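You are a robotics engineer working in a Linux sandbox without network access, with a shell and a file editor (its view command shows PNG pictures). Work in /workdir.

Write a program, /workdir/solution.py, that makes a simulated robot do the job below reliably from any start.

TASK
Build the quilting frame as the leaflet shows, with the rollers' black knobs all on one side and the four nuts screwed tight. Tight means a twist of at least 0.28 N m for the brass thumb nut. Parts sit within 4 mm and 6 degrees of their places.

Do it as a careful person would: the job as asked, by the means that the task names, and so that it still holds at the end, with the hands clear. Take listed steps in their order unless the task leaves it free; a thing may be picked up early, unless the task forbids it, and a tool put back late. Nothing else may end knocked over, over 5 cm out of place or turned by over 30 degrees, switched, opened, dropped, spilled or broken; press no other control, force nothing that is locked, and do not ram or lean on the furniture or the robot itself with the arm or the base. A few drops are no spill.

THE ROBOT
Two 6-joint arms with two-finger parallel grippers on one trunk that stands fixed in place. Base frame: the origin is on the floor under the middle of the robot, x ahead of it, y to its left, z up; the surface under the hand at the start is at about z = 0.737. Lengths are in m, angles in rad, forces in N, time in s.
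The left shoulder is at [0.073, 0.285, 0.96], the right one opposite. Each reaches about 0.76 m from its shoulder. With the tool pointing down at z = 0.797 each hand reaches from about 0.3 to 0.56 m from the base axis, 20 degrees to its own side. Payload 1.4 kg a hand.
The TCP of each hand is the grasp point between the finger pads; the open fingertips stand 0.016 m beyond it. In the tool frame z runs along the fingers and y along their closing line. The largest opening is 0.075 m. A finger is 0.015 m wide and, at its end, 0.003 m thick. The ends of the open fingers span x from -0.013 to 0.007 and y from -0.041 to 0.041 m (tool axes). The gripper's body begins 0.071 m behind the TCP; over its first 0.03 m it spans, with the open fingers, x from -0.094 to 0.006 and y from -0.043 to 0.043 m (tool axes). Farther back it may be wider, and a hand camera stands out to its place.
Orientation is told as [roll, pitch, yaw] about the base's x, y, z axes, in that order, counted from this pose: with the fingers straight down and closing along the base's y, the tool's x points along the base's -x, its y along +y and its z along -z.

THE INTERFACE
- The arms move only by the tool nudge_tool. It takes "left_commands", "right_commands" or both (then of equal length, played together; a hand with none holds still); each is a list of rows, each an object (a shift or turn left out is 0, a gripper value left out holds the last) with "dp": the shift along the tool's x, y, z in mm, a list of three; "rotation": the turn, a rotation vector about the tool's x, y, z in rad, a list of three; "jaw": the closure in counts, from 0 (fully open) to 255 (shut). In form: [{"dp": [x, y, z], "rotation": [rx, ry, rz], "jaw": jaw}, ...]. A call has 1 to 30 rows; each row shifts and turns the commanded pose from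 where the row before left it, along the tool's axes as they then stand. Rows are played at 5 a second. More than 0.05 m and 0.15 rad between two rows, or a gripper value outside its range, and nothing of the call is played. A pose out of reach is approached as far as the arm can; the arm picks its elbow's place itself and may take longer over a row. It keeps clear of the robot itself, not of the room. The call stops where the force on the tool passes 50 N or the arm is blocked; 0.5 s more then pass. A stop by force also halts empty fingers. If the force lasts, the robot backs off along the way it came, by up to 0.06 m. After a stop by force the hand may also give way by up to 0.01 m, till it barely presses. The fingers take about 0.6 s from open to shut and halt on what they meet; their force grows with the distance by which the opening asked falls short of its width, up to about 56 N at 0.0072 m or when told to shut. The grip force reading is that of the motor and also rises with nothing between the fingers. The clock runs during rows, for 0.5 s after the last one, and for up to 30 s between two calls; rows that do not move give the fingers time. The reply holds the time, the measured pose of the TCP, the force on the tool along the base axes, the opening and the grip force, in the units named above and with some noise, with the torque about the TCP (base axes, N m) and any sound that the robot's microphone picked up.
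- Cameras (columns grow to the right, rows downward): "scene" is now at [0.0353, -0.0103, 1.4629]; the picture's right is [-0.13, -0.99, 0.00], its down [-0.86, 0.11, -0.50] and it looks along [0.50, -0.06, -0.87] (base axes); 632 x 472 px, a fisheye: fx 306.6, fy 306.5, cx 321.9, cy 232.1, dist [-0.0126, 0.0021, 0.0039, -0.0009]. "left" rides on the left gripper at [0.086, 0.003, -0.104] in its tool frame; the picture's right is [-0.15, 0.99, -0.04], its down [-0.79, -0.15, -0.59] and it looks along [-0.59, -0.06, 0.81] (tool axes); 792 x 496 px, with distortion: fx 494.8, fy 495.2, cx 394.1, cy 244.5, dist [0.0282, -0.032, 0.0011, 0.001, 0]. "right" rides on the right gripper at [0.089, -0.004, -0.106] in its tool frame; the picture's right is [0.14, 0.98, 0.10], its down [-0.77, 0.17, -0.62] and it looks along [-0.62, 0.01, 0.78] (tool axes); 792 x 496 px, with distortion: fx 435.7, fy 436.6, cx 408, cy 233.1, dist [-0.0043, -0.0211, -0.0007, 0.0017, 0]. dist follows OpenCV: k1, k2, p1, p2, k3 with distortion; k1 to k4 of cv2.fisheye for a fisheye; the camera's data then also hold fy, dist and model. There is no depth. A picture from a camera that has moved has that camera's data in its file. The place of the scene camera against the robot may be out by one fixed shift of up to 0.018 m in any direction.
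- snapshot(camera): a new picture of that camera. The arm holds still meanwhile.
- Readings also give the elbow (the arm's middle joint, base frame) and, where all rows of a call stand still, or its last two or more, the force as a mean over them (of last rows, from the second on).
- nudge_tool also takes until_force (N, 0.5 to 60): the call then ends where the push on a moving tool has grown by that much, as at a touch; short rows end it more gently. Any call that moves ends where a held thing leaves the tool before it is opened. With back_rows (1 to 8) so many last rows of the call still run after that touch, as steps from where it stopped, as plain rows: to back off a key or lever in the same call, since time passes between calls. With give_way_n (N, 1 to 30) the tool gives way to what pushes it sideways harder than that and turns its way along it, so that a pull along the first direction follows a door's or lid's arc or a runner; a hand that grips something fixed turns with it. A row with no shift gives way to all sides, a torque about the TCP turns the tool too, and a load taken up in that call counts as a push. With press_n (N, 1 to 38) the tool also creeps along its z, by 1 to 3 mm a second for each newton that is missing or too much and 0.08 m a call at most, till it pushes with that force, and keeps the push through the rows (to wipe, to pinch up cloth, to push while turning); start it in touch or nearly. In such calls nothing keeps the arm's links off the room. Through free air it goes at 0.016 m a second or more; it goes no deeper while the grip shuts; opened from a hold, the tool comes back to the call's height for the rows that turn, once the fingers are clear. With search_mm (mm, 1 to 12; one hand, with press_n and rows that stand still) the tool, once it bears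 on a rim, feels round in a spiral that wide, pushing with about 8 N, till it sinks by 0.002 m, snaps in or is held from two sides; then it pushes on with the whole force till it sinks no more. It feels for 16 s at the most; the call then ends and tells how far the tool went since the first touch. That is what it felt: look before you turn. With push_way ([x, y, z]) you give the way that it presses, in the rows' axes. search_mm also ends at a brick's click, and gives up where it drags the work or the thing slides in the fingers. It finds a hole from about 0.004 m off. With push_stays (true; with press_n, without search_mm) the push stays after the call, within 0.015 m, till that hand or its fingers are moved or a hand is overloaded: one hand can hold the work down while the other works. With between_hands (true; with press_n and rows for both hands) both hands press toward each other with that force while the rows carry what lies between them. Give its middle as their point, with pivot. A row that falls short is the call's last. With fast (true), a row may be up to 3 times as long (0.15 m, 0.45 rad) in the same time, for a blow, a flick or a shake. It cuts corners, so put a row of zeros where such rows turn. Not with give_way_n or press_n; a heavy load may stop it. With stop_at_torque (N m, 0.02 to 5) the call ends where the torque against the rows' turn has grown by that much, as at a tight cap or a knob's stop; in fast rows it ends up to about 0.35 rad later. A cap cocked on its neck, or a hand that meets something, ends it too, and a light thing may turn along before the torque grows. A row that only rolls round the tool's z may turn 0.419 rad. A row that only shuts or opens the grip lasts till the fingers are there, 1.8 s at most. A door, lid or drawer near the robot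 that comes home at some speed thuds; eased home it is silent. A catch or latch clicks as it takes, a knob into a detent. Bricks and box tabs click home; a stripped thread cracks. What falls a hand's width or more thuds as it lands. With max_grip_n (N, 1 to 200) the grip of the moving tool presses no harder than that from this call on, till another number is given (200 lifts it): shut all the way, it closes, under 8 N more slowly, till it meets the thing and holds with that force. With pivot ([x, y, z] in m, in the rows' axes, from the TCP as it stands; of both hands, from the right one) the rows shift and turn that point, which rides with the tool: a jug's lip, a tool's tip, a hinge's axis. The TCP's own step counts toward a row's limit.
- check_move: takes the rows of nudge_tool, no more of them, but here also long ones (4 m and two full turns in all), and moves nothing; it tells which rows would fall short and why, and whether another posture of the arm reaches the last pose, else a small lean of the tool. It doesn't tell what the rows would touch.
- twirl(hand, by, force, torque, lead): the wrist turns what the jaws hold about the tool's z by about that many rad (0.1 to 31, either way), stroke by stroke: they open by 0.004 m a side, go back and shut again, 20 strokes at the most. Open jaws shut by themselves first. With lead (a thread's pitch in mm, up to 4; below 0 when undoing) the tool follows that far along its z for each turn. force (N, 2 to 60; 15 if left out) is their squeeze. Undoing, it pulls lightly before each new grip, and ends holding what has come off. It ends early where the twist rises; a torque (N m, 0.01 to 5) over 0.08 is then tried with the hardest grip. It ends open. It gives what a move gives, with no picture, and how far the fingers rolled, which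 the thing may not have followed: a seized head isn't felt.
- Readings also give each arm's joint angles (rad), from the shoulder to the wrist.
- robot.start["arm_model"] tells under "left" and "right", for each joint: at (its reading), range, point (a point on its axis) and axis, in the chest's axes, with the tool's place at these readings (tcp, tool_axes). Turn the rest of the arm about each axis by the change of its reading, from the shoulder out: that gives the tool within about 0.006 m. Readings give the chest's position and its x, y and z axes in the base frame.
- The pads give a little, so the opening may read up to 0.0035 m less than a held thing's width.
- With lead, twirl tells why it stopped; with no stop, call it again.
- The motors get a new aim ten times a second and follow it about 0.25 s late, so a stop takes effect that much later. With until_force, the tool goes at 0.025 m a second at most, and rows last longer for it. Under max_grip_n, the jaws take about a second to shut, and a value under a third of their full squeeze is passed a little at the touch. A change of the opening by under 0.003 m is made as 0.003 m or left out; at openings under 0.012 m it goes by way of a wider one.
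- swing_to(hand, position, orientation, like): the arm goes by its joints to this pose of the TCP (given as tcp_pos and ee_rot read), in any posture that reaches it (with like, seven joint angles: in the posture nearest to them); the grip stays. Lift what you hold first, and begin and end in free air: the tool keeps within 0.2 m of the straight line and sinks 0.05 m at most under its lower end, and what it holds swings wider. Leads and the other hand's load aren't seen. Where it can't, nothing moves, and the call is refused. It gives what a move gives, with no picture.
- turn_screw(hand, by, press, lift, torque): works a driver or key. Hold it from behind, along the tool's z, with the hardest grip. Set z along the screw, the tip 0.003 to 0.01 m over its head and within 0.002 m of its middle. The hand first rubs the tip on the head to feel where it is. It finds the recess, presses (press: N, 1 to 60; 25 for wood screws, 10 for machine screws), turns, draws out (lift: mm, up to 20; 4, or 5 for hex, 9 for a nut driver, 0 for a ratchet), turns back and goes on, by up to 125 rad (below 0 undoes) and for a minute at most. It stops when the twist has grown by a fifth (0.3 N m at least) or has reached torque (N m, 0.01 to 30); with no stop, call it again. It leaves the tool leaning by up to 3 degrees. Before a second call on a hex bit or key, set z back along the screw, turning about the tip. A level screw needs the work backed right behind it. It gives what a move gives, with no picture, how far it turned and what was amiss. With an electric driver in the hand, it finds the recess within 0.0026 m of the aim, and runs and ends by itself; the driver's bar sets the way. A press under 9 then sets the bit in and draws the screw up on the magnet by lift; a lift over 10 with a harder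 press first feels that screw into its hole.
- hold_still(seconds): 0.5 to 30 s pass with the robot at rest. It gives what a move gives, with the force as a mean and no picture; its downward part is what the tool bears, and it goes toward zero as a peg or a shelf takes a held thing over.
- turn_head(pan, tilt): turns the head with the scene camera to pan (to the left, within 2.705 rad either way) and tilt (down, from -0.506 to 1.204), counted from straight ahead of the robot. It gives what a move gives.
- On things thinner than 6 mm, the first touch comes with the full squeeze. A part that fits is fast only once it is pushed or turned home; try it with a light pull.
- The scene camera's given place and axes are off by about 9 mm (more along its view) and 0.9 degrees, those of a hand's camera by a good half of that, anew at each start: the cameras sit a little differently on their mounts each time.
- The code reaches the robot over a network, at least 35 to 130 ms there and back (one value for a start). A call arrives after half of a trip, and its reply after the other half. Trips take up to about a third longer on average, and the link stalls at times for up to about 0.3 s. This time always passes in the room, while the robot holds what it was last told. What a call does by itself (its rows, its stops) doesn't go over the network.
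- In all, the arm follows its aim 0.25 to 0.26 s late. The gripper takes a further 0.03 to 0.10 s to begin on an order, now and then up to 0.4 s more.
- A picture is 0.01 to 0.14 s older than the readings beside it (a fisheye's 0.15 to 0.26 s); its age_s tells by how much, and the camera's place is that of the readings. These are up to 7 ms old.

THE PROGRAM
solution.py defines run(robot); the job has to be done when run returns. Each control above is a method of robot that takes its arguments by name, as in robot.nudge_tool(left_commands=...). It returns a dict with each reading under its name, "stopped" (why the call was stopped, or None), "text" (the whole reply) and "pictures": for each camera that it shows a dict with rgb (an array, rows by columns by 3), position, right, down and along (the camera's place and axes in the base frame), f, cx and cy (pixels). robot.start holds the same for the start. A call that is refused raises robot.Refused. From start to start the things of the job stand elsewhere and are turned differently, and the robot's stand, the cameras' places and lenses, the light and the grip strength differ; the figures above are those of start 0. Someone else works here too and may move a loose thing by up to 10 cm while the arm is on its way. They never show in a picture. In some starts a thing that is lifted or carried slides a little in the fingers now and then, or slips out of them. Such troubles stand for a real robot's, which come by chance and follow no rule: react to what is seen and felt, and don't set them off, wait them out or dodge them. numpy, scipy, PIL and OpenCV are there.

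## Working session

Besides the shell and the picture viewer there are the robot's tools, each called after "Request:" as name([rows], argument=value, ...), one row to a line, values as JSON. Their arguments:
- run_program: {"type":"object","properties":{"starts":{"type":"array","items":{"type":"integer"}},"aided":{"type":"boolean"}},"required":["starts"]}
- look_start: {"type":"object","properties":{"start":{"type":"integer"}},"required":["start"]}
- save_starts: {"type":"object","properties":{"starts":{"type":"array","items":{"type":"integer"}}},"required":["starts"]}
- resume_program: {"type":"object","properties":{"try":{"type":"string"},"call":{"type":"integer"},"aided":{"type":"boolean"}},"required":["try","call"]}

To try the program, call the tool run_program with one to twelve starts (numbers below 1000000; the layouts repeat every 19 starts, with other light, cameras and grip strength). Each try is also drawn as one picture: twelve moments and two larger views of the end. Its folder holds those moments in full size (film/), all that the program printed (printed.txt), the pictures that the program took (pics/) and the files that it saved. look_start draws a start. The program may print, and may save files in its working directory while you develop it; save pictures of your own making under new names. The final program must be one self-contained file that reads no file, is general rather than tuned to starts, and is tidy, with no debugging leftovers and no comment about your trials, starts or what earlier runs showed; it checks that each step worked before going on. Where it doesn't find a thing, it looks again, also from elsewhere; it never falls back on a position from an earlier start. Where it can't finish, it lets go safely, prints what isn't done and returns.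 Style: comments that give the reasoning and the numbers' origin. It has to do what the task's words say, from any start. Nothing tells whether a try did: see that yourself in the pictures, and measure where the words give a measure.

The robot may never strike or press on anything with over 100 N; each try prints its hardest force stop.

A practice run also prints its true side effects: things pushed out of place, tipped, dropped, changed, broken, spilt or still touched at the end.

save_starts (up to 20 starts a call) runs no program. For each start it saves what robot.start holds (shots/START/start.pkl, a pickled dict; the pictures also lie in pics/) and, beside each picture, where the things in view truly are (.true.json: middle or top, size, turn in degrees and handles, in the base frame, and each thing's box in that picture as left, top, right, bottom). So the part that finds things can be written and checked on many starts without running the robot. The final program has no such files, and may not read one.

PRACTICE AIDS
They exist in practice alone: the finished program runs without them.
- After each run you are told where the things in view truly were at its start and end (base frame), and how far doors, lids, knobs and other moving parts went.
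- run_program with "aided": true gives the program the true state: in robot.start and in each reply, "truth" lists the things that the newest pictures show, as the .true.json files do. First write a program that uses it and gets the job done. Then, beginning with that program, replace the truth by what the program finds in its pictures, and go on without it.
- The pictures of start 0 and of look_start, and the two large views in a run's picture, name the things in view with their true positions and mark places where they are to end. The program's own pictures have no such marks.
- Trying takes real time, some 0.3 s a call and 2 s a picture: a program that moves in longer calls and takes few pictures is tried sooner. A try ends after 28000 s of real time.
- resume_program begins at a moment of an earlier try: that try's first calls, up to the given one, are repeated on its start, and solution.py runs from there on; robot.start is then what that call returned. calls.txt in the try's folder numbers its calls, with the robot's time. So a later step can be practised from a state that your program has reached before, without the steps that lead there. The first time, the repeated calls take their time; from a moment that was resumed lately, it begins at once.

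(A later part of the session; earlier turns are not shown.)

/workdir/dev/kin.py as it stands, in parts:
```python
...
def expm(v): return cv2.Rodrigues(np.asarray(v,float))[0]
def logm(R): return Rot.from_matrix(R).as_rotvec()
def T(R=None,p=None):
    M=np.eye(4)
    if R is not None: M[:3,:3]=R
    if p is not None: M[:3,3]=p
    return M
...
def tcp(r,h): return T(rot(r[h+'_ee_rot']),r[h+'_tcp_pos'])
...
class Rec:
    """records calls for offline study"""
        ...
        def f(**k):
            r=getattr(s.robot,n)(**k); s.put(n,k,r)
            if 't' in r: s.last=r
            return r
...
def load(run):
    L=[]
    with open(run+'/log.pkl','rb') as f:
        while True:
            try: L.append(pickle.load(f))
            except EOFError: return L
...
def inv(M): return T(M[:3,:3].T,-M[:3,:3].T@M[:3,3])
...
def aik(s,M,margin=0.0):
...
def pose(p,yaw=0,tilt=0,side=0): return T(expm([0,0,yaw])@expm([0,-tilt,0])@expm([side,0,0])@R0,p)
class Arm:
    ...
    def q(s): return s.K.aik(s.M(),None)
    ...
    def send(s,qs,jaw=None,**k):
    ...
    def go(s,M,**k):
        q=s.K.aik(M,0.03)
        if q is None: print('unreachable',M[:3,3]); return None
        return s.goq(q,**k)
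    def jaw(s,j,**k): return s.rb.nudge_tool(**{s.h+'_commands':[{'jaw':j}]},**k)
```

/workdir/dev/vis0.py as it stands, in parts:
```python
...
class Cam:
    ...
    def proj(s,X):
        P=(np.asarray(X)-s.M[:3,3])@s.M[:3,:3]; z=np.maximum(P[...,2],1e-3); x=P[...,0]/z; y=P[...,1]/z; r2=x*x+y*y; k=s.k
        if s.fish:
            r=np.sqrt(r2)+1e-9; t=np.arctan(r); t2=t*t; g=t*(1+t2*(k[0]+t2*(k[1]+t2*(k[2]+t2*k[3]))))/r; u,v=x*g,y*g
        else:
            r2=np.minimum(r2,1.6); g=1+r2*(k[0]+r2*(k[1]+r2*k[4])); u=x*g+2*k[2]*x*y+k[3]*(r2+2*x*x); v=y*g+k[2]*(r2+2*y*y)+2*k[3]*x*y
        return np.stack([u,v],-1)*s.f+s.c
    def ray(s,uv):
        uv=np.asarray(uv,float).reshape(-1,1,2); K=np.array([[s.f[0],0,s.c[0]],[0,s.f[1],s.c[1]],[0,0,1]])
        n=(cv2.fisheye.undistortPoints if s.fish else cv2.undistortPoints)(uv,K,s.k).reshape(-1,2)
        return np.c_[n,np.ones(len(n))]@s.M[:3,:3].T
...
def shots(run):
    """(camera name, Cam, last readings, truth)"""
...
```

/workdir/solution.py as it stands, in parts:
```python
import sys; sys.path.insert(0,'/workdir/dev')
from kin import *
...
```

View /workdir/pics/a.png

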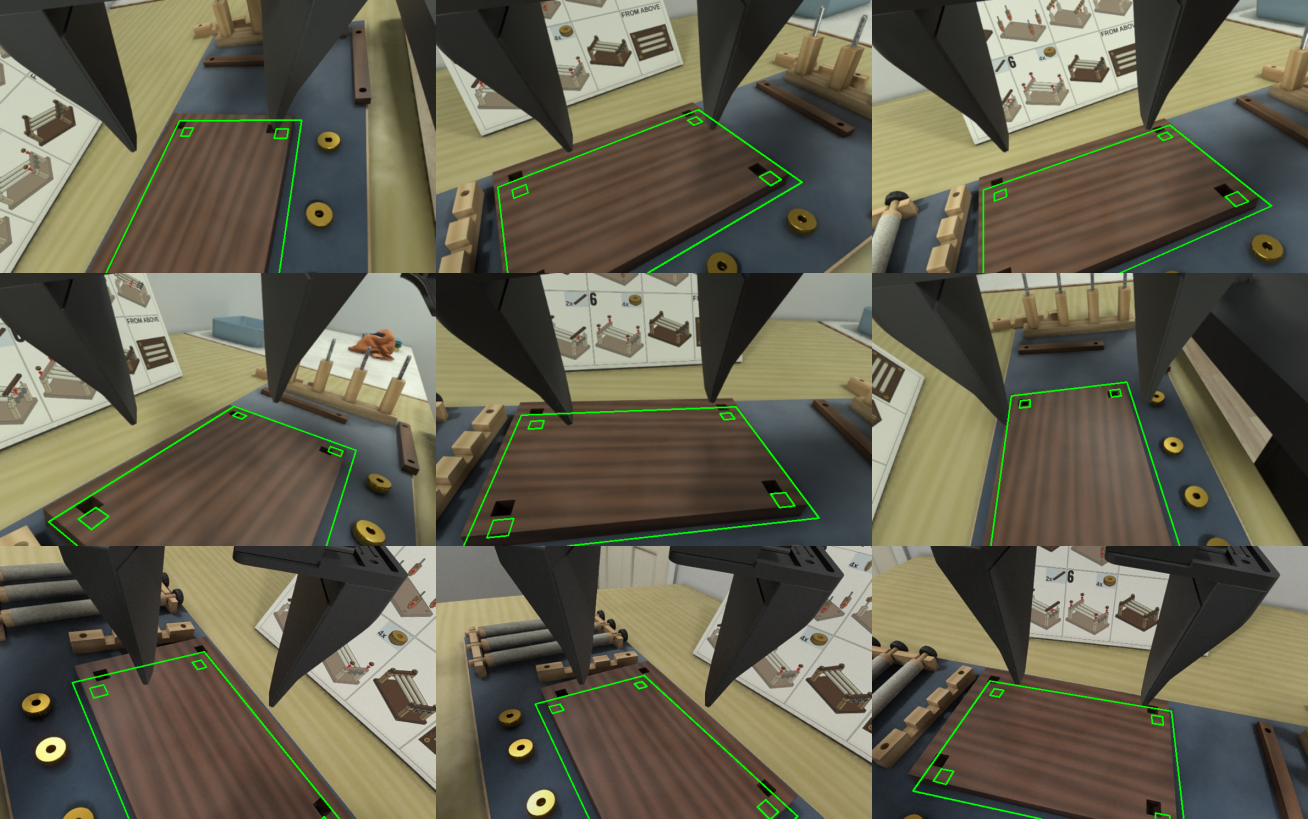

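```bash
cd /workdir && cat > dev/fit0.py <<'EOF'
from vis0 import *
from scipy.spatial import ConvexHull
MAT,TABLE,DARK,LIGHT,BRASS,STEEL,CLOTH,BLACK,HOLE,ROBOT=range(10)
TONE=np.array([[-.5,0],[.45,.9],[.5,-.1],[.55,.75],[1.3,.6],[0,.6],[.1,.85],[0,-.8],[.4,-1.1],[0,-.6]])
class Solid:
    def __init__(s,verts,mat,pts=None,tan=None,rod=None):
        eq=ConvexHull(verts).equations; s.planes=eq[np.unique(eq.round(6),axis=0,return_index=True)[1]]
        s.verts=verts; s.mat=mat; s.rod=rod
        s.pts=np.zeros((0,3)) if pts is None else pts; s.tan=np.zeros((0,3)) if tan is None else tan
NFIX={}
def nsamp(L,key): return NFIX.setdefault(key,int(np.clip(1.6*np.sqrt(L*1000),2,40)))
CNT=[0,'']
def key(): CNT[0]+=1; return (CNT[1],CNT[0])
def box(c,size,mat):
    c=np.array(c)/1000.;h=np.array(size)/2000.;P=[];Tn=[]
    for a in range(3):
        n=nsamp(2*h[a],key()); t=(np.arange(n)+1)/(n+1)*2-1
        for i in(-1,1):
            for j in(-1,1):
                p=np.zeros((n,3));p[:,a]=t;p[:,a-1]=i;p[:,a-2]=j;P.append(c+p*h);Tn.append(np.tile(np.eye(3)[a],(n,1)))
    V=c+h*np.array([[i,j,k] for i in(-1,1) for j in(-1,1) for k in(-1,1)])
    return Solid(V,mat,np.vstack(P),np.vstack(Tn))
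def rod(c,a,length,dia,mat):
    c=np.array(c)/1000.;E=np.eye(3);h=length/2000.;r=dia/2000.;t=np.arange(20)*np.pi/10
    rad=np.outer(np.cos(t),E[a-2])+np.outer(np.sin(t),E[a-1]); V=np.vstack([c+r*rad+k*h*E[a] for k in(-1,1)])
    return Solid(V,mat,V,np.tile(np.cross(E[a],rad),(2,1)),(c,E[a],h,r,nsamp(2*h,key())))
D0=dict(bL=200,bW=316,bH=20,sx=76,sy=134,sock=16.5, leg=24,legH=70,ten=15.5,tenH=14,stud=8,studH=50,
  rL=184,rW=20,rH=24,nP=38,nW=13,nD=12,hole=9.5,kH=12,khole=9.5,nut=27,nutH=14,nhole=8.5,
  oL=302,ax=11,body=23,bodyL=246,clothL=226,cloth=23.4,knob=28,knobL=12,knobX=152,axEnd=144,
  BL=320,BW=859,BH=10,rim=3,rackY=-392,rackW=34,rackL=250,rackH=18,rackX=0,crX=134,crY=337,crL=160,crW=14,crH=24,crP=60,crN=13)
def shape(kind,D):
    CNT[:]=[0,kind]; g=type('D',(),D)
    if kind=='base': return [box([0,0,-g.bH/2],[g.bL,g.bW,g.bH],DARK)]+[box([i*g.sx,j*g.sy,-1],[g.sock,g.sock,2.02],HOLE) for i in(-1,1) for j in(-1,1)]
    if kind=='leg': return [box([0,0,g.legH/2],[g.leg,g.leg,g.legH],LIGHT),box([0,0,-g.tenH/2],[g.ten,g.ten,g.tenH],LIGHT),rod([0,0,g.legH+g.studH/2],2,g.studH,g.stud,STEEL)]
    if kind=='rail':
        e=[-g.rL/2]+[k*g.nP+i*g.nW/2 for k in(-1,0,1) for i in(-1,1)]+[g.rL/2]
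        return [box([0,0,-g.nD/2],[g.rL,g.rW,g.rH-g.nD],LIGHT)]+[box([(a+b)/2,0,(g.rH-g.nD)/2],[b-a,g.rW,g.nD],LIGHT) for a,b in zip(e[::2],e[1::2])]+[rod([i*g.sx,0,0],2,g.rH+.02,g.hole,HOLE) for i in(-1,1)]
    if kind=='keeper': return [box([0,0,0],[g.rL,g.rW,g.kH],DARK)]+[rod([i*g.sx,0,0],2,g.kH+.02,g.khole,HOLE) for i in(-1,1)]
    if kind=='nut': return [rod([0,0,0],2,g.nutH,g.nut,BRASS),rod([0,0,0],2,g.nutH+.02,g.nhole,HOLE)]
    if kind=='roller': return [rod([(g.knobX-g.axEnd)/2,0,0],0,g.knobX+g.axEnd,g.ax,LIGHT),rod([0,0,0],0,g.bodyL,g.body,LIGHT),rod([0,0,0],0,g.clothL,max(g.cloth,g.body+.05),CLOTH),rod([g.knobX,0,0],0,g.knobL,g.knob,BLACK)]
    if kind=='board':
        e=[-g.crL/2]+[k*g.crP+i*g.crN/2 for k in(-1,0,1) for i in(-1,1)]+[g.crL/2]
        return [box([0,0,-g.BH/2-.1],[g.BL,g.BW,g.BH-.2],LIGHT),box([0,0,-.5],[g.BL-2*g.rim,g.BW-2*g.rim,1],MAT),box([g.rackX,g.rackY,g.rackH/2],[g.rackL,g.rackW,g.rackH],LIGHT)]+\
          [box([i*g.crX,g.crY+(a+b)/2,g.crH/2],[g.crW,b-a,g.crH],LIGHT) for a,b in zip(e[::2],e[1::2]) for i in(-1,1)]+[box([i*g.crX,g.crY,6],[g.crW,g.crL,12],LIGHT) for i in(-1,1)]
def xf(M,X): return X@M[:3,:3].T+M[:3,3]
class Body:
    def __init__(s,kind,M,sc=1.,D=D0,solids=None): s.kind=kind; s.M=M; s.sc=sc; s.solids=solids or shape(kind,D)
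    def samples(s,eye):
        e=xf(inv(s.M),eye)/s.sc; P=[];Tn=[];I=[]
        for i,o in enumerate(s.solids):
            P.append(o.pts);Tn.append(o.tan);n=len(o.pts)
            if o.rod:
                c,a,h,r,m=o.rod; v=e-c; v=v-a*(v@a); d=max(np.linalg.norm(v),r*1.01); v=v/d; t=((np.arange(m)+1)/(m+1)*2-1)*h
                for k in(-1,1):
                    P.append(c+r*(v*r/d+k*np.cross(a,v)*np.sqrt(1-(r/d)**2))+np.outer(t,a));Tn.append(np.tile(a,(m,1)));n+=m
            I.append(np.full(n,i))
        return xf(s.M,np.vstack(P)*s.sc),np.vstack(Tn)@s.M[:3,:3].T,np.concatenate(I)
def cast(bodies,eye,Dr):
    n=len(Dr); depth=np.full(n,9.); who=np.full(n,-1); mat=np.full(n,TABLE); nor=np.tile(Z,(n,1))
    for bi,b in enumerate(bodies):
        e=xf(inv(b.M),eye)/b.sc; d=Dr@b.M[:3,:3]/b.sc; V=np.vstack([o.verts for o in b.solids])
        with np.errstate(all='ignore'):
            t0=(V.min(0)-e)/d;t1=(V.max(0)-e)/d
            sel=np.nonzero(np.minimum(t0,t1).max(1)<=np.maximum(t0,t1).min(1))[0]
            if not len(sel): continue
            for i,o in enumerate(b.solids):
                den=d[sel]@o.planes[:,:3].T; t=-(o.planes[:,:3]@e+o.planes[:,3])/den
                tin=np.where(den<0,t,-9); k=tin.argmax(1); tin=tin.max(1)
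                hit=(tin<=np.where(den>0,t,9).min(1))&(tin>0)&(tin<depth[sel]); j=sel[hit]
                depth[j]=tin[hit];who[j]=bi*100+i;mat[j]=o.mat;nor[j]=o.planes[k[hit],:3]@b.M[:3,:3].T
    return depth,who,mat,nor
def edges(cam,bodies,mask=None):
    eye=cam.M[:3,3]; S=[b.samples(eye) for b in bodies]
    X=np.vstack([s[0] for s in S]);Tn=np.vstack([s[1] for s in S]);own=np.concatenate([s[2]+100*i for i,s in enumerate(S)]); idx=np.arange(len(X))
    u=cam.proj(X); z=(X-eye)@cam.M[:3,2]; H,W=cam.rgb.shape[:2]
    t=cam.proj(X+Tn*1e-4)-u; tl=np.linalg.norm(t,axis=1)
    ok=(z>.03)&(u>5).all(1)&(u[:,0]<W-6)&(u[:,1]<H-6)&(tl*z/cam.f[0]>.25e-4)
    if mask is not None: ok[ok]=~mask[u[ok,1].astype(int),u[ok,0].astype(int)]
    X,u,z,own,idx,t=X[ok],u[ok],z[ok],own[ok],idx[ok],t[ok]/tl[ok,None]; n=np.c_[-t[:,1],t[:,0]]
    dep,who,mat,nor=[a.reshape(4,len(u),*a.shape[1:]) for a in cast(bodies,eye,cam.ray(np.vstack([u+k*n for k in(-3.2,-1,1,3.2)])))]
    mine=(who[1:3]==own)&(abs(dep[1:3]-z)<.005)
    same=lambda a,b:(mat[a]==mat[b])&((nor[a]*nor[b]).sum(1)>.6)
    ok=mine.any(0)&(dep[1:3]>z-.005).all(0)&same(0,1)&same(2,3)&(mat!=ROBOT).all(0)&~same(1,2)
    tone=TONE[mat]; tone[...,1]+=.45*(nor[...,2]-1)*(mat!=HOLE)
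    return dict(X=X[ok],u=u[ok],n=n[ok],body=own[ok]//100,idx=idx[ok],step=(tone[3]-tone[0])[ok],mats=mat[[0,3]].T[ok],own=own[ok])
def tones(rgb):
    l=np.log(rgb.astype(np.float32)+8); return np.stack([l[...,0]-l[...,2],l[...,1]],-1)
def dproj(cam,X): return np.stack([(cam.proj(X+e*1e-5)-cam.proj(X))/1e-5 for e in np.eye(3)],-1)
def twistJ(G,X,o): return np.concatenate([G,np.cross((X-o)[:,None,:],G)],-1)
def moved(M,d,o=None):
    o=M[:3,3] if o is None else o; R=expm(d[3:]); return T(R,o+d[:3]-R@o)@M
def coarse(cam,E,Jm,rng=np.random.default_rng(0),scales=(10,10,7,5,3.5,2.5,2),N=400):
    F=tones(cam.rgb); k=rng.permutation(len(Jm))[:300]; u,n,e,Jm=E['u'][k],E['n'][k],E['step'][k],Jm[k]
    ew=e*[1,.5]; ew=ew/np.maximum((ew*e).sum(1),.3)[:,None]
    m=np.zeros(Jm.shape[2]);C=np.eye(len(m))
    for s in scales:
        B=cv2.GaussianBlur(F,(0,0),s*.6); Hs=rng.multivariate_normal(m,C,N); Hs[0]=m
        U=(u+np.einsum('nij,hj->hni',Jm,Hs))
        d=cv2.remap(B,(U+s*n).astype(np.float32),None,1,borderMode=1)-cv2.remap(B,(U-s*n).astype(np.float32),None,1,borderMode=1)
        sc=np.clip((d*ew).sum(2),-.3,.8).mean(1)-.002*(Hs**2).sum(1); top=Hs[np.argsort(-sc)[:N//16]]
        m=top.mean(0);C=.75*np.cov(top.T)+.25*C
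    return m
def candidates(cam,E,R):
    u,n=E['u'],E['n']; t=np.c_[n[:,1],-n[:,0]]; s=np.arange(-R-3,R+3.01,.5); img=cam.rgb.astype(np.float32)
    P=sum(cv2.remap(img,(u[:,None]+k*t[:,None]+s[None,:,None]*n[:,None]).astype(np.float32),None,1,borderMode=1) for k in(-1.5,-.5,.5,1.5))/4
    from scipy.ndimage import gaussian_filter1d as gf
    g=np.linalg.norm(gf(P,1.8,axis=1,order=1),axis=2)*2; Ps=gf(P,1.5,axis=1); F=tones(Ps)
    d=F[:,10:]-F[:,:-10]; gm,g0,gp=g[:,4:-6],g[:,5:-5],g[:,6:-4]
    peak=(g0>gm)&(g0>=gp); off=s[5:-5]+.25*(gm-gp)/np.minimum(gm-2*g0+gp,-1e-6)*peak
    e=E['step']; ew=e*[1,.5]; mag=(ew*e).sum(1)
    agree=(d*ew[:,None]).sum(2)/np.maximum(mag,1e-3)[:,None]; trust=np.clip(mag/.5,0,1)[:,None]*(E['mats'][:,0]!=E['mats'][:,1])[:,None]
    con=np.clip((g0/(Ps[:,5:-5].mean(2)+30)-.025)/.12,0,1)
    w=peak*con*(1-trust+trust*np.clip(agree*1.6,0,1))
    k=np.argsort(-w,axis=1)[:,:4]; return np.take_along_axis(off,k,1),np.take_along_axis(w,k,1)
def assign(off,w,pred,sig):
    p=w*np.exp(-.5*((off-pred[:,None])/sig)**2); tot=p.sum(1)
    return (p*off).sum(1)/(tot+1e-12),tot/(tot+.15)
def refine(cam,E,Jm,sigs,prior0=None):
    off,w=candidates(cam,E,int(2.5*sigs[0]+1)); A=np.einsum('ni,nij->nj',E['n'],Jm); x=np.zeros(A.shape[1])
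    for sig in sigs:
        y,wt=assign(off,w,A@x,sig); W=wt/sig**2
        x=np.linalg.solve(A.T@(A*W[:,None])+np.eye(len(x)),A.T@(W*y))
    return x,y,wt,A
def fingermask(cam,w=None):
    M=tcp(cam.r,cam.name); M=cam.M@inv(cam.M0)@M; w=cam.r[cam.name+'_grip_width']/2; m=np.zeros(cam.rgb.shape[:2],np.uint8)
    for k in(-1,1):
        V=np.array([[x,k*(w+y),z] for z,xs,ys in[(.022,(-.012,.012),(-.008,.011)),(-.071,(-.08,.006),(-.008,.04))] for x in xs for y in ys])
        cv2.fillConvexPoly(m,cv2.convexHull(cam.proj(xf(M,V)).astype(np.int32)),1)
    F=cv2.GaussianBlur(tones(cam.rgb),(0,0),1.5); m&=(abs(F[...,0]-np.median(F[...,0][m>0]))<.2)&(F[...,1]<4.5)
    return cv2.dilate(cv2.morphologyEx(m,cv2.MORPH_OPEN,np.ones((5,5))),np.ones((11,11)))>0
def draw(cam,E,wt=None,sc=1):
    im=cv2.resize(cam.rgb[...,::-1],None,fx=sc,fy=sc,interpolation=cv2.INTER_CUBIC)
    for i,p in enumerate(cam.proj(E['X'])):
        cv2.circle(im,tuple((((p+.5)*sc-.5)*16).round().astype(int)),16,(0,255,0) if wt is None or wt[i]>.4 else (0,0,255),-1,cv2.LINE_AA,4)
    return im[::-1,::-1].copy()
EOF
cat > dev/cal1.py <<'EOF'
import sys; sys.path.insert(0,'/workdir/dev')
from fit0 import *
import time
np.set_printoptions(precision=1,suppress=True,linewidth=150)
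S=[c for c in shots('/workdir/runs/005_start0')[:52]]
base=Body('base',T(expm([0,0,np.radians(-3.7)]),[0.405,-0.007,0.7653]),.95)
board=Body('board',T(expm([0,0,np.radians(-3.7)]),[0.372,-0.005,0.7463]),.95)
sd=np.array([.006]*3+[.04]*3); ims=[]; t0=time.time()
for i,c in enumerate(S):
    c.mask=fingermask(c); o=tcp(c.r,c.name)[:3,3]
    for it in range(4):
        E=edges(c,[base,board],c.mask); k=E['body']==0; E={a:b[k] for a,b in E.items()}
        Jm=-twistJ(dproj(c,E['X']),E['X'],o)*sd
        if it==0: x=coarse(c,E,Jm)
        else: x,y,wt,A=refine(c,E,Jm,[5,4,3,2,2] if it==1 else [2,2,1.5,1.5])
        c.M=moved(c.M,x*sd,o)
    Dm=c.M@inv(c.M0)
    if i%3==0: print(i,c.name,len(wt),'%.2f'%wt.mean(),(xf(Dm,o)-o)*1000,np.degrees(logm(Dm[:3,:3])))
    ims.append(cv2.resize(draw(c,E,wt),None,fx=.6,fy=.6,interpolation=cv2.INTER_AREA))
print(time.time()-t0)
pickle.dump([c.M for c in S],open('/workdir/dev/poses5.pkl','wb'))
ims=ims[::9]; cv2.imwrite('/workdir/pics/a.png',np.vstack([np.hstack(ims[i:i+3]) for i in (0,3)]))
EOF
python3 dev/cal1.py
```

```text
0 left 107 0.78 [-7.9  7.  -4.3] [-0.3  1.6  0.8]
3 left 174 0.79 [-10.1   3.6  -0.7] [-0.7  1.8  0.5]
6 left 180 0.79 [-7.   7.1  0.4] [-1.2  0.   0.8]
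9 left 208 0.81 [-10.3   5.5  -4.4] [-0.7  2.1 -0.1]
12 left 206 0.80 [-10.8   3.   -3.6] [-0.8  1.8 -0.5]
15 left 140 0.78 [-6.2  6.9 -1.2] [-1.3  1.6 -0.3]
18 left 150 0.83 [-2.2  9.6 -1. ] [-1.   1.8  1.1]
21 left 124 0.82 [-4.2  7.7 -1.5] [-0.7  1.1  0.6]
24 left 90 0.80 [-4.4 10.1 -1.7] [-1.   1.1  1.1]
27 right 172 0.84 [-8.6 -1.4 -6. ] [0.  0.6 1. ]
30 right 131 0.80 [ -1.7 -16.4  -4.2] [-0.7  3.2  0.6]
33 right 157 0.79 [ -3.4 -13.1  -9.2] [-1.   1.8  0.5]
36 right 175 0.75 [ -2.1 -11.   -5.7] [0.3 2.4 0.7]
39 right 169 0.74 [ -4.  -10.9  -8.7] [-0.9  2.1  0.6]
42 right 145 0.74 [ -4.6 -13.   -9.5] [-0.9  1.9  0.5]
45 right 141 0.76 [ -4.1 -13.9  -7.1] [-0.1  2.8  1.5]
48 right 191 0.79 [-3.9 -9.1 -9.9] [-1.9  2.1  0.7]
51 right 96 0.71 [ 0.6 -6.4 -7.6] [-1.2  3.8  0.6]
5.047790765762329
```

View /workdir/pics/a.png

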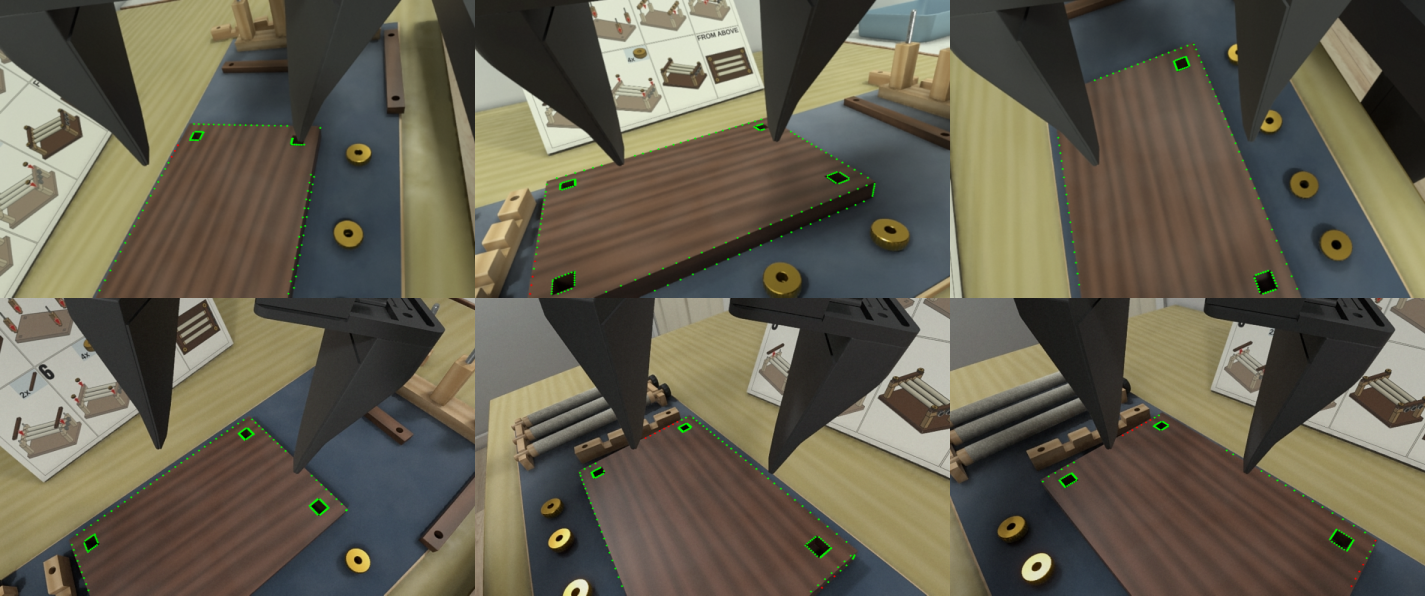

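```bash
cd /workdir && cat > dev/ba.py <<'EOF'
from fit0 import *
import scipy.sparse as sp
def bundle(S,bodies,D,free,sigs,dof,sd_dim=3.,sdb=.003):
    nb=len(bodies); nc=len(S); nd=len(free); N=6*nc+6*nb+nd
    rows=[]
    alt=[{k:shape(k,{**D,f:D[f]+.1}) for k in set(b.kind for b in bodies) if k in KINDS} for f in free]
    dep=[[k for k in a if any(not np.allclose(x.verts,y.verts) for x,y in zip(a[k],shape(k,D)))] for a in alt]
    for i,c in enumerate(S):
        use=getattr(c,'use',range(nb)); bs=[bodies[j] for j in use]
        E=edges(c,bs,c.mask); c.E=E; G=np.einsum('ni,nij->nj',E['n'],dproj(c,E['X']))[:,None]; A=np.zeros((len(G),N))
        A[:,6*i:6*i+6]=-twistJ(G,E['X'],c.M[:3,3])[:,0]*([.004]*3+[.015]*3)
        for jj,j in enumerate(use):
            k=E['body']==jj; A[k,6*nc+6*j:6*nc+6*j+6]=twistJ(G[k],E['X'][k],bodies[j].M[:3,3])[:,0]*dof[j]
        for d in range(nd):
            X=np.vstack([(Body(b.kind,b.M,b.sc,solids=alt[d][b.kind]) if b.kind in dep[d] else b).samples(c.M[:3,3])[0] for b in bs])[E['idx']]
            A[:,6*nc+6*nb+d]=((X-E['X'])*G[:,0]).sum(1)/.1*sd_dim
        rows.append((sp.csr_matrix(A),*candidates(c,E,int(2.5*sigs[0]+1))))
    A=sp.vstack([r[0] for r in rows]).tocsr(); off=np.vstack([r[1] for r in rows]); w=np.vstack([r[2] for r in rows]); x=np.zeros(N)
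    for sig in sigs:
        y,wt=assign(off,w,A@x,sig); W=wt/sig**2
        H=(A.T@A.multiply(W[:,None])).toarray()+np.eye(N); x=np.linalg.solve(H,A.T@(W*y))
    res=y-A@x; print('rms %.2f mean w %.2f n %d'%(np.sqrt((wt*res**2).sum()/wt.sum()),wt.mean(),len(wt)))
    k=0
    for i,c in enumerate(S):
        c.M=moved(c.M,x[6*i:6*i+6]*([.004]*3+[.015]*3)); n=len(c.E['u']); c.wt=wt[k:k+n]; c.res=res[k:k+n]; k+=n
    for d,f in enumerate(free): D[f]+=x[6*nc+6*nb+d]*sd_dim
    for j,b in enumerate(bodies):
        b.M=moved(b.M,x[6*nc+6*j:6*nc+6*j+6]*dof[j])
        if b.kind in KINDS: b.solids=shape(b.kind,D)
KINDS=['base','board','leg','rail','keeper','nut','roller']
EOF
cat > dev/cal2.py <<'EOF'
import sys; sys.path.insert(0,'/workdir/dev')
from ba import *
np.set_printoptions(precision=1,suppress=True,linewidth=150)
S=shots('/workdir/runs/005_start0')[:52]
for c,M in zip(S,pickle.load(open('/workdir/dev/poses5.pkl','rb'))): c.M=M; c.mask=fingermask(c)
D=dict(D0,rackY=-394.5,crY=336.5,sx=75,sy=133,crX=133,sock=17,rackL=254,nut=27.5)
Y=lambda d,p:T(expm([0,0,np.radians(d)]),p)
bodies=[Body('base',Y(-3.7,[0.405,-0.007,0.7653]),.95,D),Body('board',Y(-3.7,[0.372,-0.005,0.7463]),.95,D)]
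for t in json.load(open('/workdir/shots/0/pics/000_scene.true.json'))['things'][:-1]:
    k={'frame leg':'leg','notched rail':'rail','quilt roller':'roller','keeper bar':'keeper','brass thumb nut':'nut'}[t['name']]
    p=np.array(t['centre'])
    if k=='leg': p[2]=0.7463+.018*.95
    bodies.append(Body(k,Y(t['yaw'],p),.95,D))
dof=[np.array([.002,.002,.001,0,0,.01])*(b.kind!='base') for b in bodies]
for b,d in zip(bodies,dof):
    if b.kind=='leg': d[2]=0
free='bL bH sx sy sock leg legH stud studH rL rW rH nP nW nD hole kH khole nut nutH nhole ax bodyL clothL cloth knob knobL knobX axEnd BL BW BH rim rackY rackW rackL rackH crX crY crL crW crH crN'.split()
for sigs in ([6,5,4,3,3],[4,3,3,2,2],[2,2,1.5,1.5],[1.5,1.2,1,1]):
    bundle(S,bodies,D,free,sigs,dof); D['body']=D['cloth']-.4
print({k:round(float(D[k]),1) for k in free})
for b in bodies: print(b.kind,b.M[:3,3]*1000,'%.1f'%np.degrees(np.arctan2(b.M[1,0],b.M[0,0])),xf(inv(bodies[1].M),b.M[:3,3])*1000/.95)
pickle.dump(([c.M for c in S],D,[(b.kind,b.M) for b in bodies]),open('/workdir/dev/ba5.pkl','wb'))
ims=[draw(S[i],S[i].E,S[i].wt) for i in (0,15,30,36)]
cv2.imwrite('/workdir/pics/a.png',np.vstack([np.hstack(ims[i:i+2]) for i in (0,2)]))
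EOF
time python3 dev/cal2.py
```

```text
rms 0.88 mean w 0.81 n 34528
rms 0.61 mean w 0.81 n 34813
rms 0.52 mean w 0.80 n 34634
rms 0.40 mean w 0.78 n 34689
{'bL': 199.7, 'bH': 19.5, 'sx': 75.0, 'sy': 132.2, 'sock': 16.5, 'leg': 23.8, 'legH': 71.3, 'stud': 6.9, 'studH': 46.8, 'rL': 184.0, 'rW': 19.9, 'rH': 23.6, 'nP': 42.0, 'nW': 13.3, 'nD': 12.4, 'hole': 9.1, 'kH': 11.8, 'khole': 9.0, 'nut': 26.7, 'nutH': 9.3, 'nhole': 8.4, 'ax': 1.1, 'bodyL': 248.5, 'clothL': 229.6, 'cloth': 24.9, 'knob': 27.2, 'knobL': 12.2, 'knobX': 144.7, 'axEnd': 151.7, 'BL': 314.3, 'BW': 853.3, 'BH': 1.9, 'rim': 0.2, 'rackY': -395.7, 'rackW': 36.3, 'rackL': 260.7, 'rackH': 19.3, 'crX': 133.2, 'crY': 331.8, 'crL': 149.4, 'crW': 18.3, 'crH': 22.0, 'crN': 4.8}
base [405.   -7.  765.3] -3.7 [35.3  1.3 20.2]
board [371.5  -6.1 746.1] -3.6 [-0.  0.  0.]
leg [ 248.  -375.   763.4] 86.3 [-105.2 -395.7   18.2]
leg [ 314.6 -379.3  763.4] 86.6 [ -35.  -395.8   18.2]
leg [ 381.2 -383.2  763.4] 87.0 [  35.2 -395.5   18.2]
leg [ 447.7 -387.1  763.4] 87.8 [ 105.4 -395.1   18.2]
rail [415.8 180.  757.8] 169.1 [ 34.3 198.5  12.2]
rail [ 460.9 -458.6  746.7] 6.0 [ 123.9 -469.5    0.6]
roller [395.7 371.9 763.3] -3.6 [  0.4 398.7  18. ]
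roller [392.  314.3 763.8] -4.0 [  0.3 338.   18.6]
roller [388.3 257.2 763.7] -3.7 [  0.3 277.7  18.5]
keeper [ 395.  -305.6  751.6] 173.3 [  44.6 -313.1    5.8]
keeper [ 212.6 -274.5  751.9] 88.6 [-149.1 -292.5    6.1]
nut [270.8 117.8 755.3] -53.0 [-114.   123.5    9.7]
nut [268.4  58.5 755.4] 61.0 [-112.5   61.     9.7]
nut [266.5 -17.  755.3] 53.0 [-109.6  -18.4    9.7]
nut [ 257.3 -114.3  755.2] -17.0 [-112.8 -121.3    9.6]
real	0m40.193s
user	0m39.892s
sys	0m0.299s
```

View /workdir/pics/a.png

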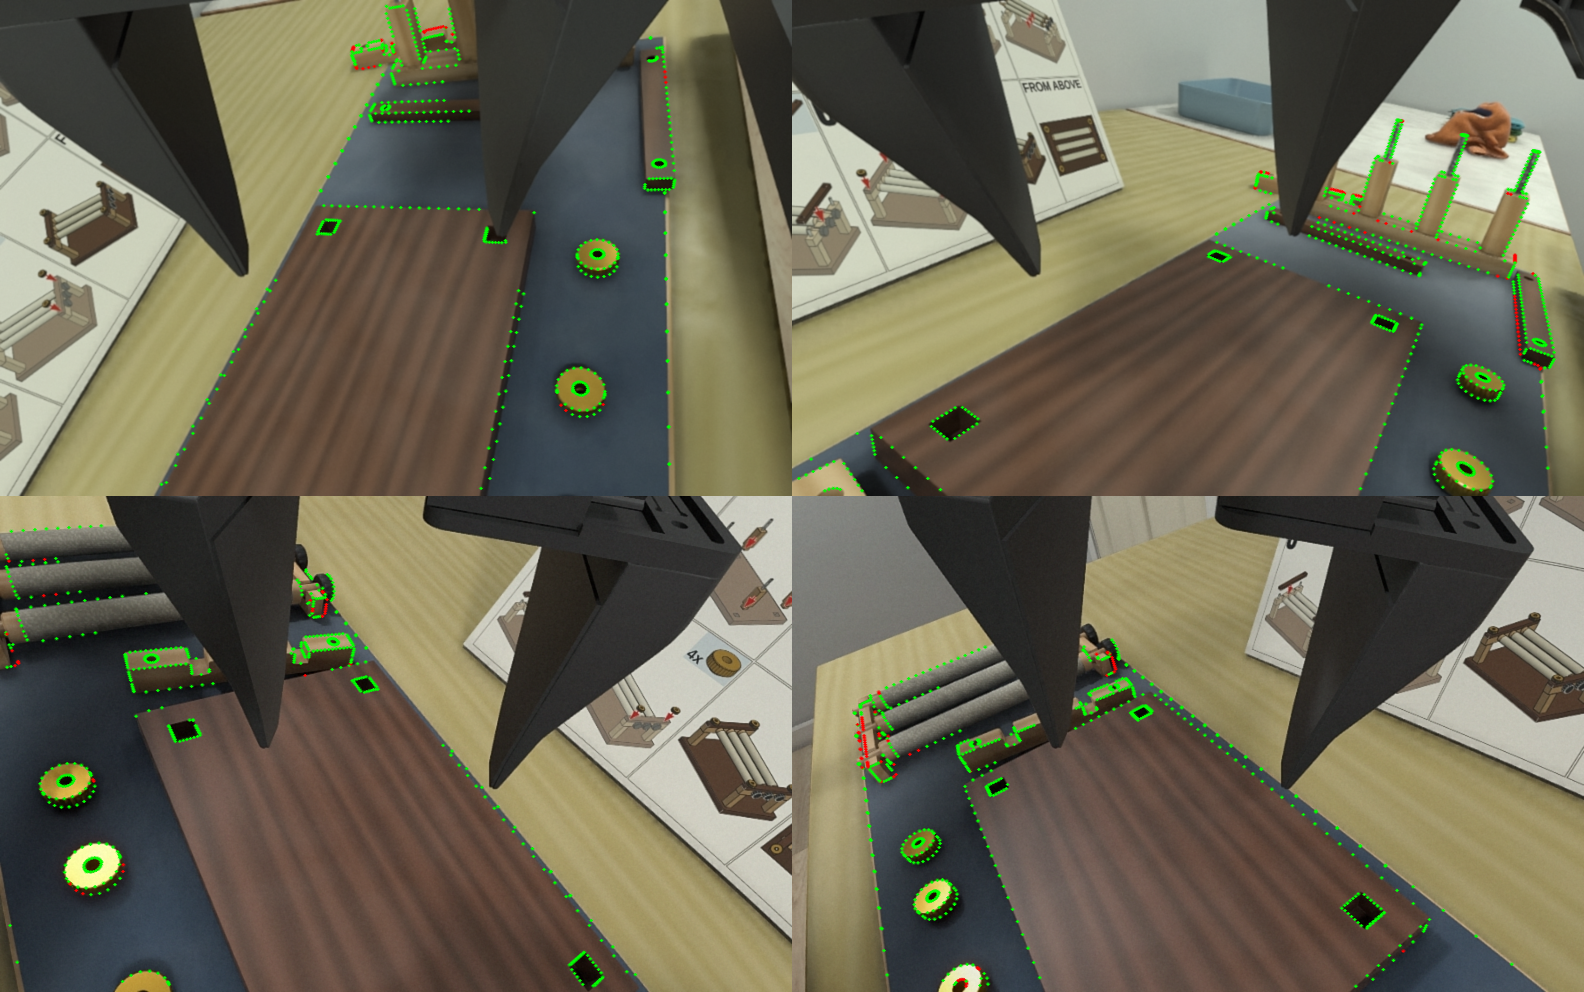

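```bash
cd /workdir && cat > dev/cal3.py <<'EOF'
import sys; sys.path.insert(0,'/workdir/dev')
from ba import *
np.set_printoptions(precision=1,suppress=True,linewidth=170)
run='/workdir/runs/005_start0'
S=shots(run)[:52]; Ms,D,_=pickle.load(open('/workdir/dev/ba5.pkl','rb')); L=load(run)
for h in ['left','right']:
    K=Kin(L[0][2],h); C=tcp(L[0][2],h); U={}
    for n,k,r in L[1:]:
        for c in k.get(h+'_commands',[]): C=C@T(expm(c.get('rotation',[0,0,0])),np.array(c.get('dp',[0,0,0]))/1000)
        if 't' in r: U[r['t']]=K.aik(C,None)-K.aik(tcp(r,h),None)
    blocks=[];Y=[]
    for c,M in zip(S,Ms):
        if c.name!=h: continue
        Tt=tcp(c.r,h); q=K.aik(Tt,None); F,Jm,P,A=K.fk(q,True); o=Tt[:3,3]; R=Tt[:3,:3]
        Dm=M@inv(c.M0); Y.append(np.r_[xf(Dm,o)-o,logm(Dm[:3,:3])])
        coms=[(1,1.2,(P[1]+P[2])/2),(2,.9,(P[2]+P[3])/2),(3,.45,(P[3]+P[4])/2),(4,.4,P[5]),(5,.7,xf(Tt,np.array([-.03,0,-.11])))]
        tau=np.array([sum(m*9.81*np.cross(x-P[i],-Z)@A[i] for j,m,x in coms if j>=i) for i in range(6)])
        u=U[c.r['t']]; sk=lambda v:np.cross(np.eye(3),v)
        blocks.append(dict(cam=np.block([[R,-sk(c.M0[:3,3]-o)@R],[0*R,R]]),off=Jm,grav=Jm*tau,gsign=Jm*np.tanh(tau/.05),u=Jm*np.clip(u/np.array([5,25,20,24,22,18])*1e3,-1.5,1.5),
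            world=np.eye(6),gain=Jm*(q-[0,.5,1.5,.8,1.57,0]),s1=Jm*np.sin(q),c1=Jm*np.cos(q),s2=Jm*np.sin(2*q),c2=Jm*np.cos(2*q)))
    Y=np.array(Y); w=np.array([1,1,1,.15,.15,.15])
    print(h,'raw',np.sqrt((Y**2).mean(0))*1000)
    for use in ['cam world','cam off','cam off grav','cam off grav u','cam off grav u world','cam off grav u gsign','cam off grav u gain','cam off grav u gain world','cam off grav u s1 c1','cam off grav u gsign gain world']:
        A=np.array([np.hstack([b[k] for k in use.split()]) for b in blocks]); Aw=(A*w[:,None]); Yw=Y*w
        def sol(k): a=Aw[k].reshape(-1,A.shape[2]); return np.linalg.solve(a.T@a+np.eye(a.shape[1])*(.0004/.02)**2,a.T@Yw[k].ravel())
        x=sol(np.arange(len(Y))); loo=np.array([Y[i]-A[i]@sol(np.arange(len(Y))!=i) for i in range(len(Y))])
        print(' ',use.ljust(32),np.sqrt(((Y-A@x)**2).mean(0))*1000,'loo',np.sqrt((loo**2).mean(0))*1000)
        if use in('cam off grav u','cam off grav u gsign gain world'):
            for i,k in enumerate(use.split()): print('       ',k,x[6*i:6*i+6]*1000)
EOF
python3 dev/cal3.py
```

```text
left raw [ 7.   5.8  2.6 14.2 26.4 11.3]
  cam world                        [1.1 1.  1.8 3.2 4.6 7.1] loo [1.1 1.1 1.9 3.5 5.1 7.4]
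  cam off                          [0.9 0.8 1.  2.9 3.8 3.6] loo [1.  0.8 1.  3.1 4.2 3.7]
  cam off grav                     [0.8 0.8 0.8 2.6 3.7 3.5] loo [0.9 0.9 0.9 2.9 4.1 3.7]
  cam off grav u                   [0.5 0.3 0.7 1.7 2.5 1.8] loo [0.6 0.4 0.9 2.  2.8 2. ]
        cam [ 7.2 -1.5 -1.5 -1.2  7.1 -1.2]
        off [-13.1 -18.2 -30.4  -4.3 -31.8   1.6]
        grav [ 0.   1.9  8.   4.2 11.7 19.2]
        u [-2.6 -1.8 -1.2 -2.2 -3.1 -2.9]
  cam off grav u world             [0.3 0.2 0.5 0.9 1.1 1. ] loo [0.4 0.3 0.7 1.1 1.4 1.1]
  cam off grav u gsign             [0.5 0.3 0.7 1.7 2.5 1.7] loo [0.6 0.4 0.9 2.  2.8 1.9]
  cam off grav u gain              [0.4 0.3 0.7 1.1 2.  2.1] loo [0.5 0.4 0.9 1.2 2.3 2.5]
  cam off grav u gain world        [0.3 0.2 0.5 0.9 1.1 1. ] loo [0.4 0.3 0.7 1.1 1.5 1.3]
  cam off grav u s1 c1             [0.4 0.3 0.7 1.1 2.  2.1] loo [0.5 0.4 0.9 1.3 2.4 2.5]
  cam off grav u gsign gain world  [0.3 0.2 0.5 0.7 1.1 1. ] loo [0.4 0.4 0.6 1.  1.6 1.2]
        cam [ 7.  -1.1 -0.5  0.8  8.1 -5.4]
        off [-13.5   0.5 -16.9   4.9 -42.3   6.1]
        grav [ 0.   0.9  5.2  3.7 10.   0. ]
        u [-2.7 -1.5 -0.9 -1.9 -2.9 -2.8]
        gsign [  0.    0.5 -16.9   2.6  -0.1   1. ]
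        gain [ 1.8  2.2  2.8 -0.1  0.9  0.6]
        world [ -0.4   3.2   0.1   7.2 -13.6  -4.7]
right raw [ 3.4  8.2  8.6 22.2 36.8  9.2]
  cam world                        [0.9 1.2 1.3 6.  3.9 3.1] loo [1.  1.3 1.3 6.6 4.3 3.3]
  cam off                          [0.9 1.3 1.1 3.3 3.1 2.9] loo [0.9 1.5 1.1 3.5 3.3 3. ]
  cam off grav                     [0.8 1.2 1.  3.5 2.9 2.9] loo [0.9 1.3 1.1 3.8 3.4 3. ]
  cam off grav u                   [0.5 0.8 0.8 2.6 1.9 2. ] loo [0.7 1.  1.  2.8 2.2 2.2]
        cam [  6.1   3.    5.8  -6.6   3.4 -12.8]
        off [-15.5  26.1 -19.9  38.   -8.8 -10.1]
        grav [  0.   -0.7  -0.5  11.3  -3.9 -13.3]
        u [-3.1 -1.7 -0.7 -3.2 -2.3 -1.5]
  cam off grav u world             [0.5 0.3 0.5 1.3 1.1 1.1] loo [0.6 0.4 0.7 1.5 1.3 1.3]
  cam off grav u gsign             [0.5 0.8 0.8 2.5 2.  1.9] loo [0.6 1.  1.  2.8 2.4 2.2]
  cam off grav u gain              [0.6 0.6 0.9 1.8 1.4 2.2] loo [0.7 0.8 1.1 2.1 1.6 2.6]
  cam off grav u gain world        [0.4 0.3 0.5 1.4 1.1 1. ] loo [0.6 0.4 0.7 1.7 1.4 1.3]
  cam off grav u s1 c1             [0.6 0.6 0.8 1.8 1.5 2.2] loo [0.8 0.8 1.1 2.1 1.6 2.7]
  cam off grav u gsign gain world  [0.4 0.3 0.5 1.2 1.2 1. ] loo [0.5 0.4 0.7 1.7 1.7 1.3]
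        cam [ 6.6  2.6  4.7 -8.1  5.5 -5.1]
        off [ -9.2   1.4  -1.3  35.5 -20.8  -3.4]
        grav [ 0.   0.1 -0.1 11.8 11.7  0.1]
        u [-3.  -1.5 -0.5 -1.9 -2.4 -1.6]
        gsign [ 0.   1.4 -1.3  7.1  0.6 -0.2]
        gain [ 4.4  5.8 -1.3  1.8  0.   0.1]
        world [  8.7  -0.4  -2.1  -6.3 -17.    2.7]
```

```bash
cd /workdir && cat > solution.py <<'EOF'
import sys; sys.path.insert(0,'/workdir/dev')
from kin import *
import time
np.set_printoptions(precision=1,suppress=True,linewidth=150)
def run(robot):
    robot=Rec(robot); L=Arm(robot,'left'); R=Arm(robot,'right'); rng=np.random.default_rng(0)
    A=L
    A.go(pose([0.48,0.15,0.90],0,0.5),hold=0); print('u',A.u()*1000)
    for i in range(4): robot.hold_still(seconds=0.5); print('hold',A.u()*1000)
    q0=A.q(); qc=A.K.aik(A.C)
    for i in range(25):
        A.send([q0+(10+i*2)*1e-3]); print('up',10+i*2,(A.q()-q0)*1000,A.u()*1000)
    q0=A.q()
    for i in range(25):
        A.send([q0-(10+i*2)*1e-3]); print('dn',10+i*2,(A.q()-q0)*1000,A.u()*1000)
    d=np.array([5,25,18,21,17,14])*1e-3; out=[]; qh=A.q()
    for i in range(200):
        q0=A.q(); u0=A.u(); sg=np.sign(qh-q0+rng.normal(0,.015,6)); c=sg*(d+rng.uniform(-.004,.02,6)); n=1+2*(i%2)
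        A.send([q0+c]*n); out.append((u0,c,A.q()-q0,n))
    pickle.dump(out,open('steps.pkl','wb'))
    # look at each other
    R.go(pose([0.33,-0.12,1.03],1.45,0.8))
    for yaw,tilt,j in [(0,0,0),(0,0,170),(0,0,255),(-0.8,0,170),(-1.57,0,170),(-1.57,0,0),(0.6,0,170),(1.3,0,170),(1.3,0,0),(1.3,0,255)]:
        L.go(pose([0.33+0.02*np.cos(yaw),0.13,0.95],yaw,tilt)); L.jaw(j); robot.snapshot(camera='right')
    L.go(pose([0.33,0.05,1.0],-1.57,1.2)); L.jaw(170); robot.snapshot(camera='right')
EOF
```

```text
(no output)
```

Request:
run_program(starts=[6])

```text
start 6: the program crashed; ended at 158 s after 170 calls; force stops 0; side effects: none; picture: runs/006_start6/film.png
truly, at the start (base frame, m): frame leg middle [0.38, -0.323, 0.812], turned 90.0 degrees; frame leg middle [0.448, -0.323, 0.812], turned 90.0 degrees; frame leg middle [0.515, -0.324, 0.812], turned 90.0 degrees; frame leg middle [0.583, -0.324, 0.812], turned 90.0 degrees; notched rail middle [0.477, 0.259, 0.755], turned -178.0 degrees; notched rail middle [0.316, 0.026, 0.746], turned -92.0 degrees; quilt roller middle [0.485, 0.438, 0.761], turned 0.0 degrees; quilt roller middle [0.485, 0.381, 0.761], turned 0.0 degrees; quilt roller middle [0.485, 0.323, 0.761], turned 0.0 degrees; keeper bar middle [0.518, -0.179, 0.75], turned -172.0 degrees; keeper bar middle [0.493, -0.274, 0.75], turned -180.0 degrees; brass thumb nut middle [0.348, 0.17, 0.751], turned 1.0 degrees; brass thumb nut middle [0.369, 0.12, 0.751], turned 64.0 degrees; brass thumb nut middle [0.374, 0.019, 0.751], turned -76.0 degrees; brass thumb nut middle [0.381, -0.042, 0.751], turned -154.0 degrees; project board middle [0.483, 0.057, 0.751], turned -90.0 degrees
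truly, at the end (base frame, m): frame leg middle [0.38, -0.323, 0.812], turned 90.0 degrees; frame leg middle [0.448, -0.323, 0.812], turned 90.0 degrees; frame leg middle [0.515, -0.324, 0.812], turned 90.0 degrees; frame leg middle [0.583, -0.324, 0.812], turned 90.0 degrees; notched rail middle [0.477, 0.259, 0.755], turned -178.0 degrees; notched rail middle [0.316, 0.026, 0.746], turned -92.0 degrees; quilt roller middle [0.485, 0.438, 0.761], turned 0.0 degrees; quilt roller middle [0.485, 0.381, 0.761], turned 0.0 degrees; quilt roller middle [0.485, 0.323, 0.761], turned 0.0 degrees; keeper bar middle [0.518, -0.179, 0.75], turned -172.0 degrees; keeper bar middle [0.493, -0.274, 0.75], turned -180.0 degrees; brass thumb nut middle [0.348, 0.17, 0.751], turned 1.0 degrees; brass thumb nut middle [0.369, 0.12, 0.751], turned 64.0 degrees; brass thumb nut middle [0.374, 0.019, 0.751], turned -76.0 degrees; brass thumb nut middle [0.381, -0.042, 0.751], turned -154.0 degrees; frame base middle [0.517, 0.057, 0.754], turned -90.0 degrees
 -14.9]
dn 22 [-15.2  -0.1  -4.3  -7.  -10.3 -10.5] [ -6.4 -22.1 -17.3 -15.2 -11.6 -11.4]
dn 24 [-15.2  -1.   -3.8  -8.5  -9.6 -10.8] [ -8.4 -23.3 -19.8 -15.7 -14.3 -13.1]
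dn 26 [-18.2  -1.  -10.8  -7.2 -10.3 -10.7] [ -7.4 -25.3 -14.8 -19.  -15.7 -15.2]
dn 28 [-21.7  -1.4 -10.1 -12.1 -15.3 -16.6] [ -5.9 -26.9 -17.5 -16.1 -12.7 -11.3]
dn 30 [-21.4  -1.3  -9.9 -14.7 -13.4 -14.9] [ -8.2 -29.  -19.6 -15.5 -16.5 -15. ]
dn 32 [-23.8  -1.4 -10.6 -14.  -13.5 -15.2] [ -7.8 -30.9 -20.9 -18.3 -18.4 -16.7]
dn 34 [-30.5  -1.3 -15.8 -14.7 -25.2 -20.6] [ -3.2 -32.9 -17.8 -19.5  -8.7 -13.3]
dn 36 [-30.4  -2.8 -15.8 -15.2 -27.5 -22.7] [ -5.3 -33.5 -19.8 -21.   -8.5 -13.2]
dn 38 [-30.3  -4.7 -24.3 -15.9 -25.3 -21.6] [ -7.3 -33.6 -13.3 -22.3 -12.7 -16.2]
dn 40 [-33.9 -11.  -25.1 -22.2 -25.8 -28. ] [ -5.7 -29.3 -14.5 -18.  -14.2 -11.9]
dn 42 [-34.  -10.6 -25.6 -22.1 -25.8 -28.1] [ -7.6 -31.7 -16.  -20.1 -16.1 -13.8]
dn 44 [-37.  -11.1 -24.9 -23.3 -28.1 -29.2] [ -6.6 -33.2 -18.7 -20.9 -15.9 -14.7]
dn 46 [-41.  -14.3 -28.6 -22.5 -35.6 -34.7] [ -4.7 -31.9 -17.  -23.7 -10.3 -11.2]
dn 48 [-41.  -14.4 -29.  -21.7 -34.9 -32.9] [ -6.6 -33.9 -18.6 -26.5 -13.1 -15. ]
dn 50 [-41.2 -18.1 -29.4 -26.9 -33.9 -32.8] [ -8.4 -32.2 -20.2 -23.3 -16.  -17.1]
dn 52 [-43.5 -18.3 -36.1 -28.4 -36.3 -36.3] [ -8.1 -34.  -15.4 -23.8 -15.7 -15.6]
dn 54 [-45.2 -20.9 -35.  -29.6 -37.2 -40.1] [ -8.4 -33.4 -18.6 -24.7 -16.8 -13.8]
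dn 56 [-49.6 -21.7 -37.6 -30.5 -43.3 -41.1] [ -6.  -34.5 -18.  -25.7 -12.7 -14.7]
dn 58 [-49.5 -28.6 -39.9 -37.3 -43.  -43.8] [ -8.1 -29.6 -17.6 -20.9 -14.9 -14.1]
Traceback (most recent call last):
  File "solution.py", line 19, in run
    A.send([q0+c]*n); out.append((u0,c,A.q()-q0,n))
    ~~~~~~^^^^^^^^^^
  File "/workdir/dev/kin.py", line 96, in send
    for i in range(0,len(rows),30): r=s.rb.nudge_tool(**{s.h+'_commands':rows[i:i+30]},**k)
                                      ~~~~~~~~~~~~~~~^^^^^^^^^^^^^^^^^^^^^^^^^^^^^^^^^^^^^^
  File "/workdir/dev/kin.py", line 52, in f
    r=getattr(s.robot,n)(**k); s.put(n,k,r)
Refused: row 1 steps farther than a row can; nothing moved
```

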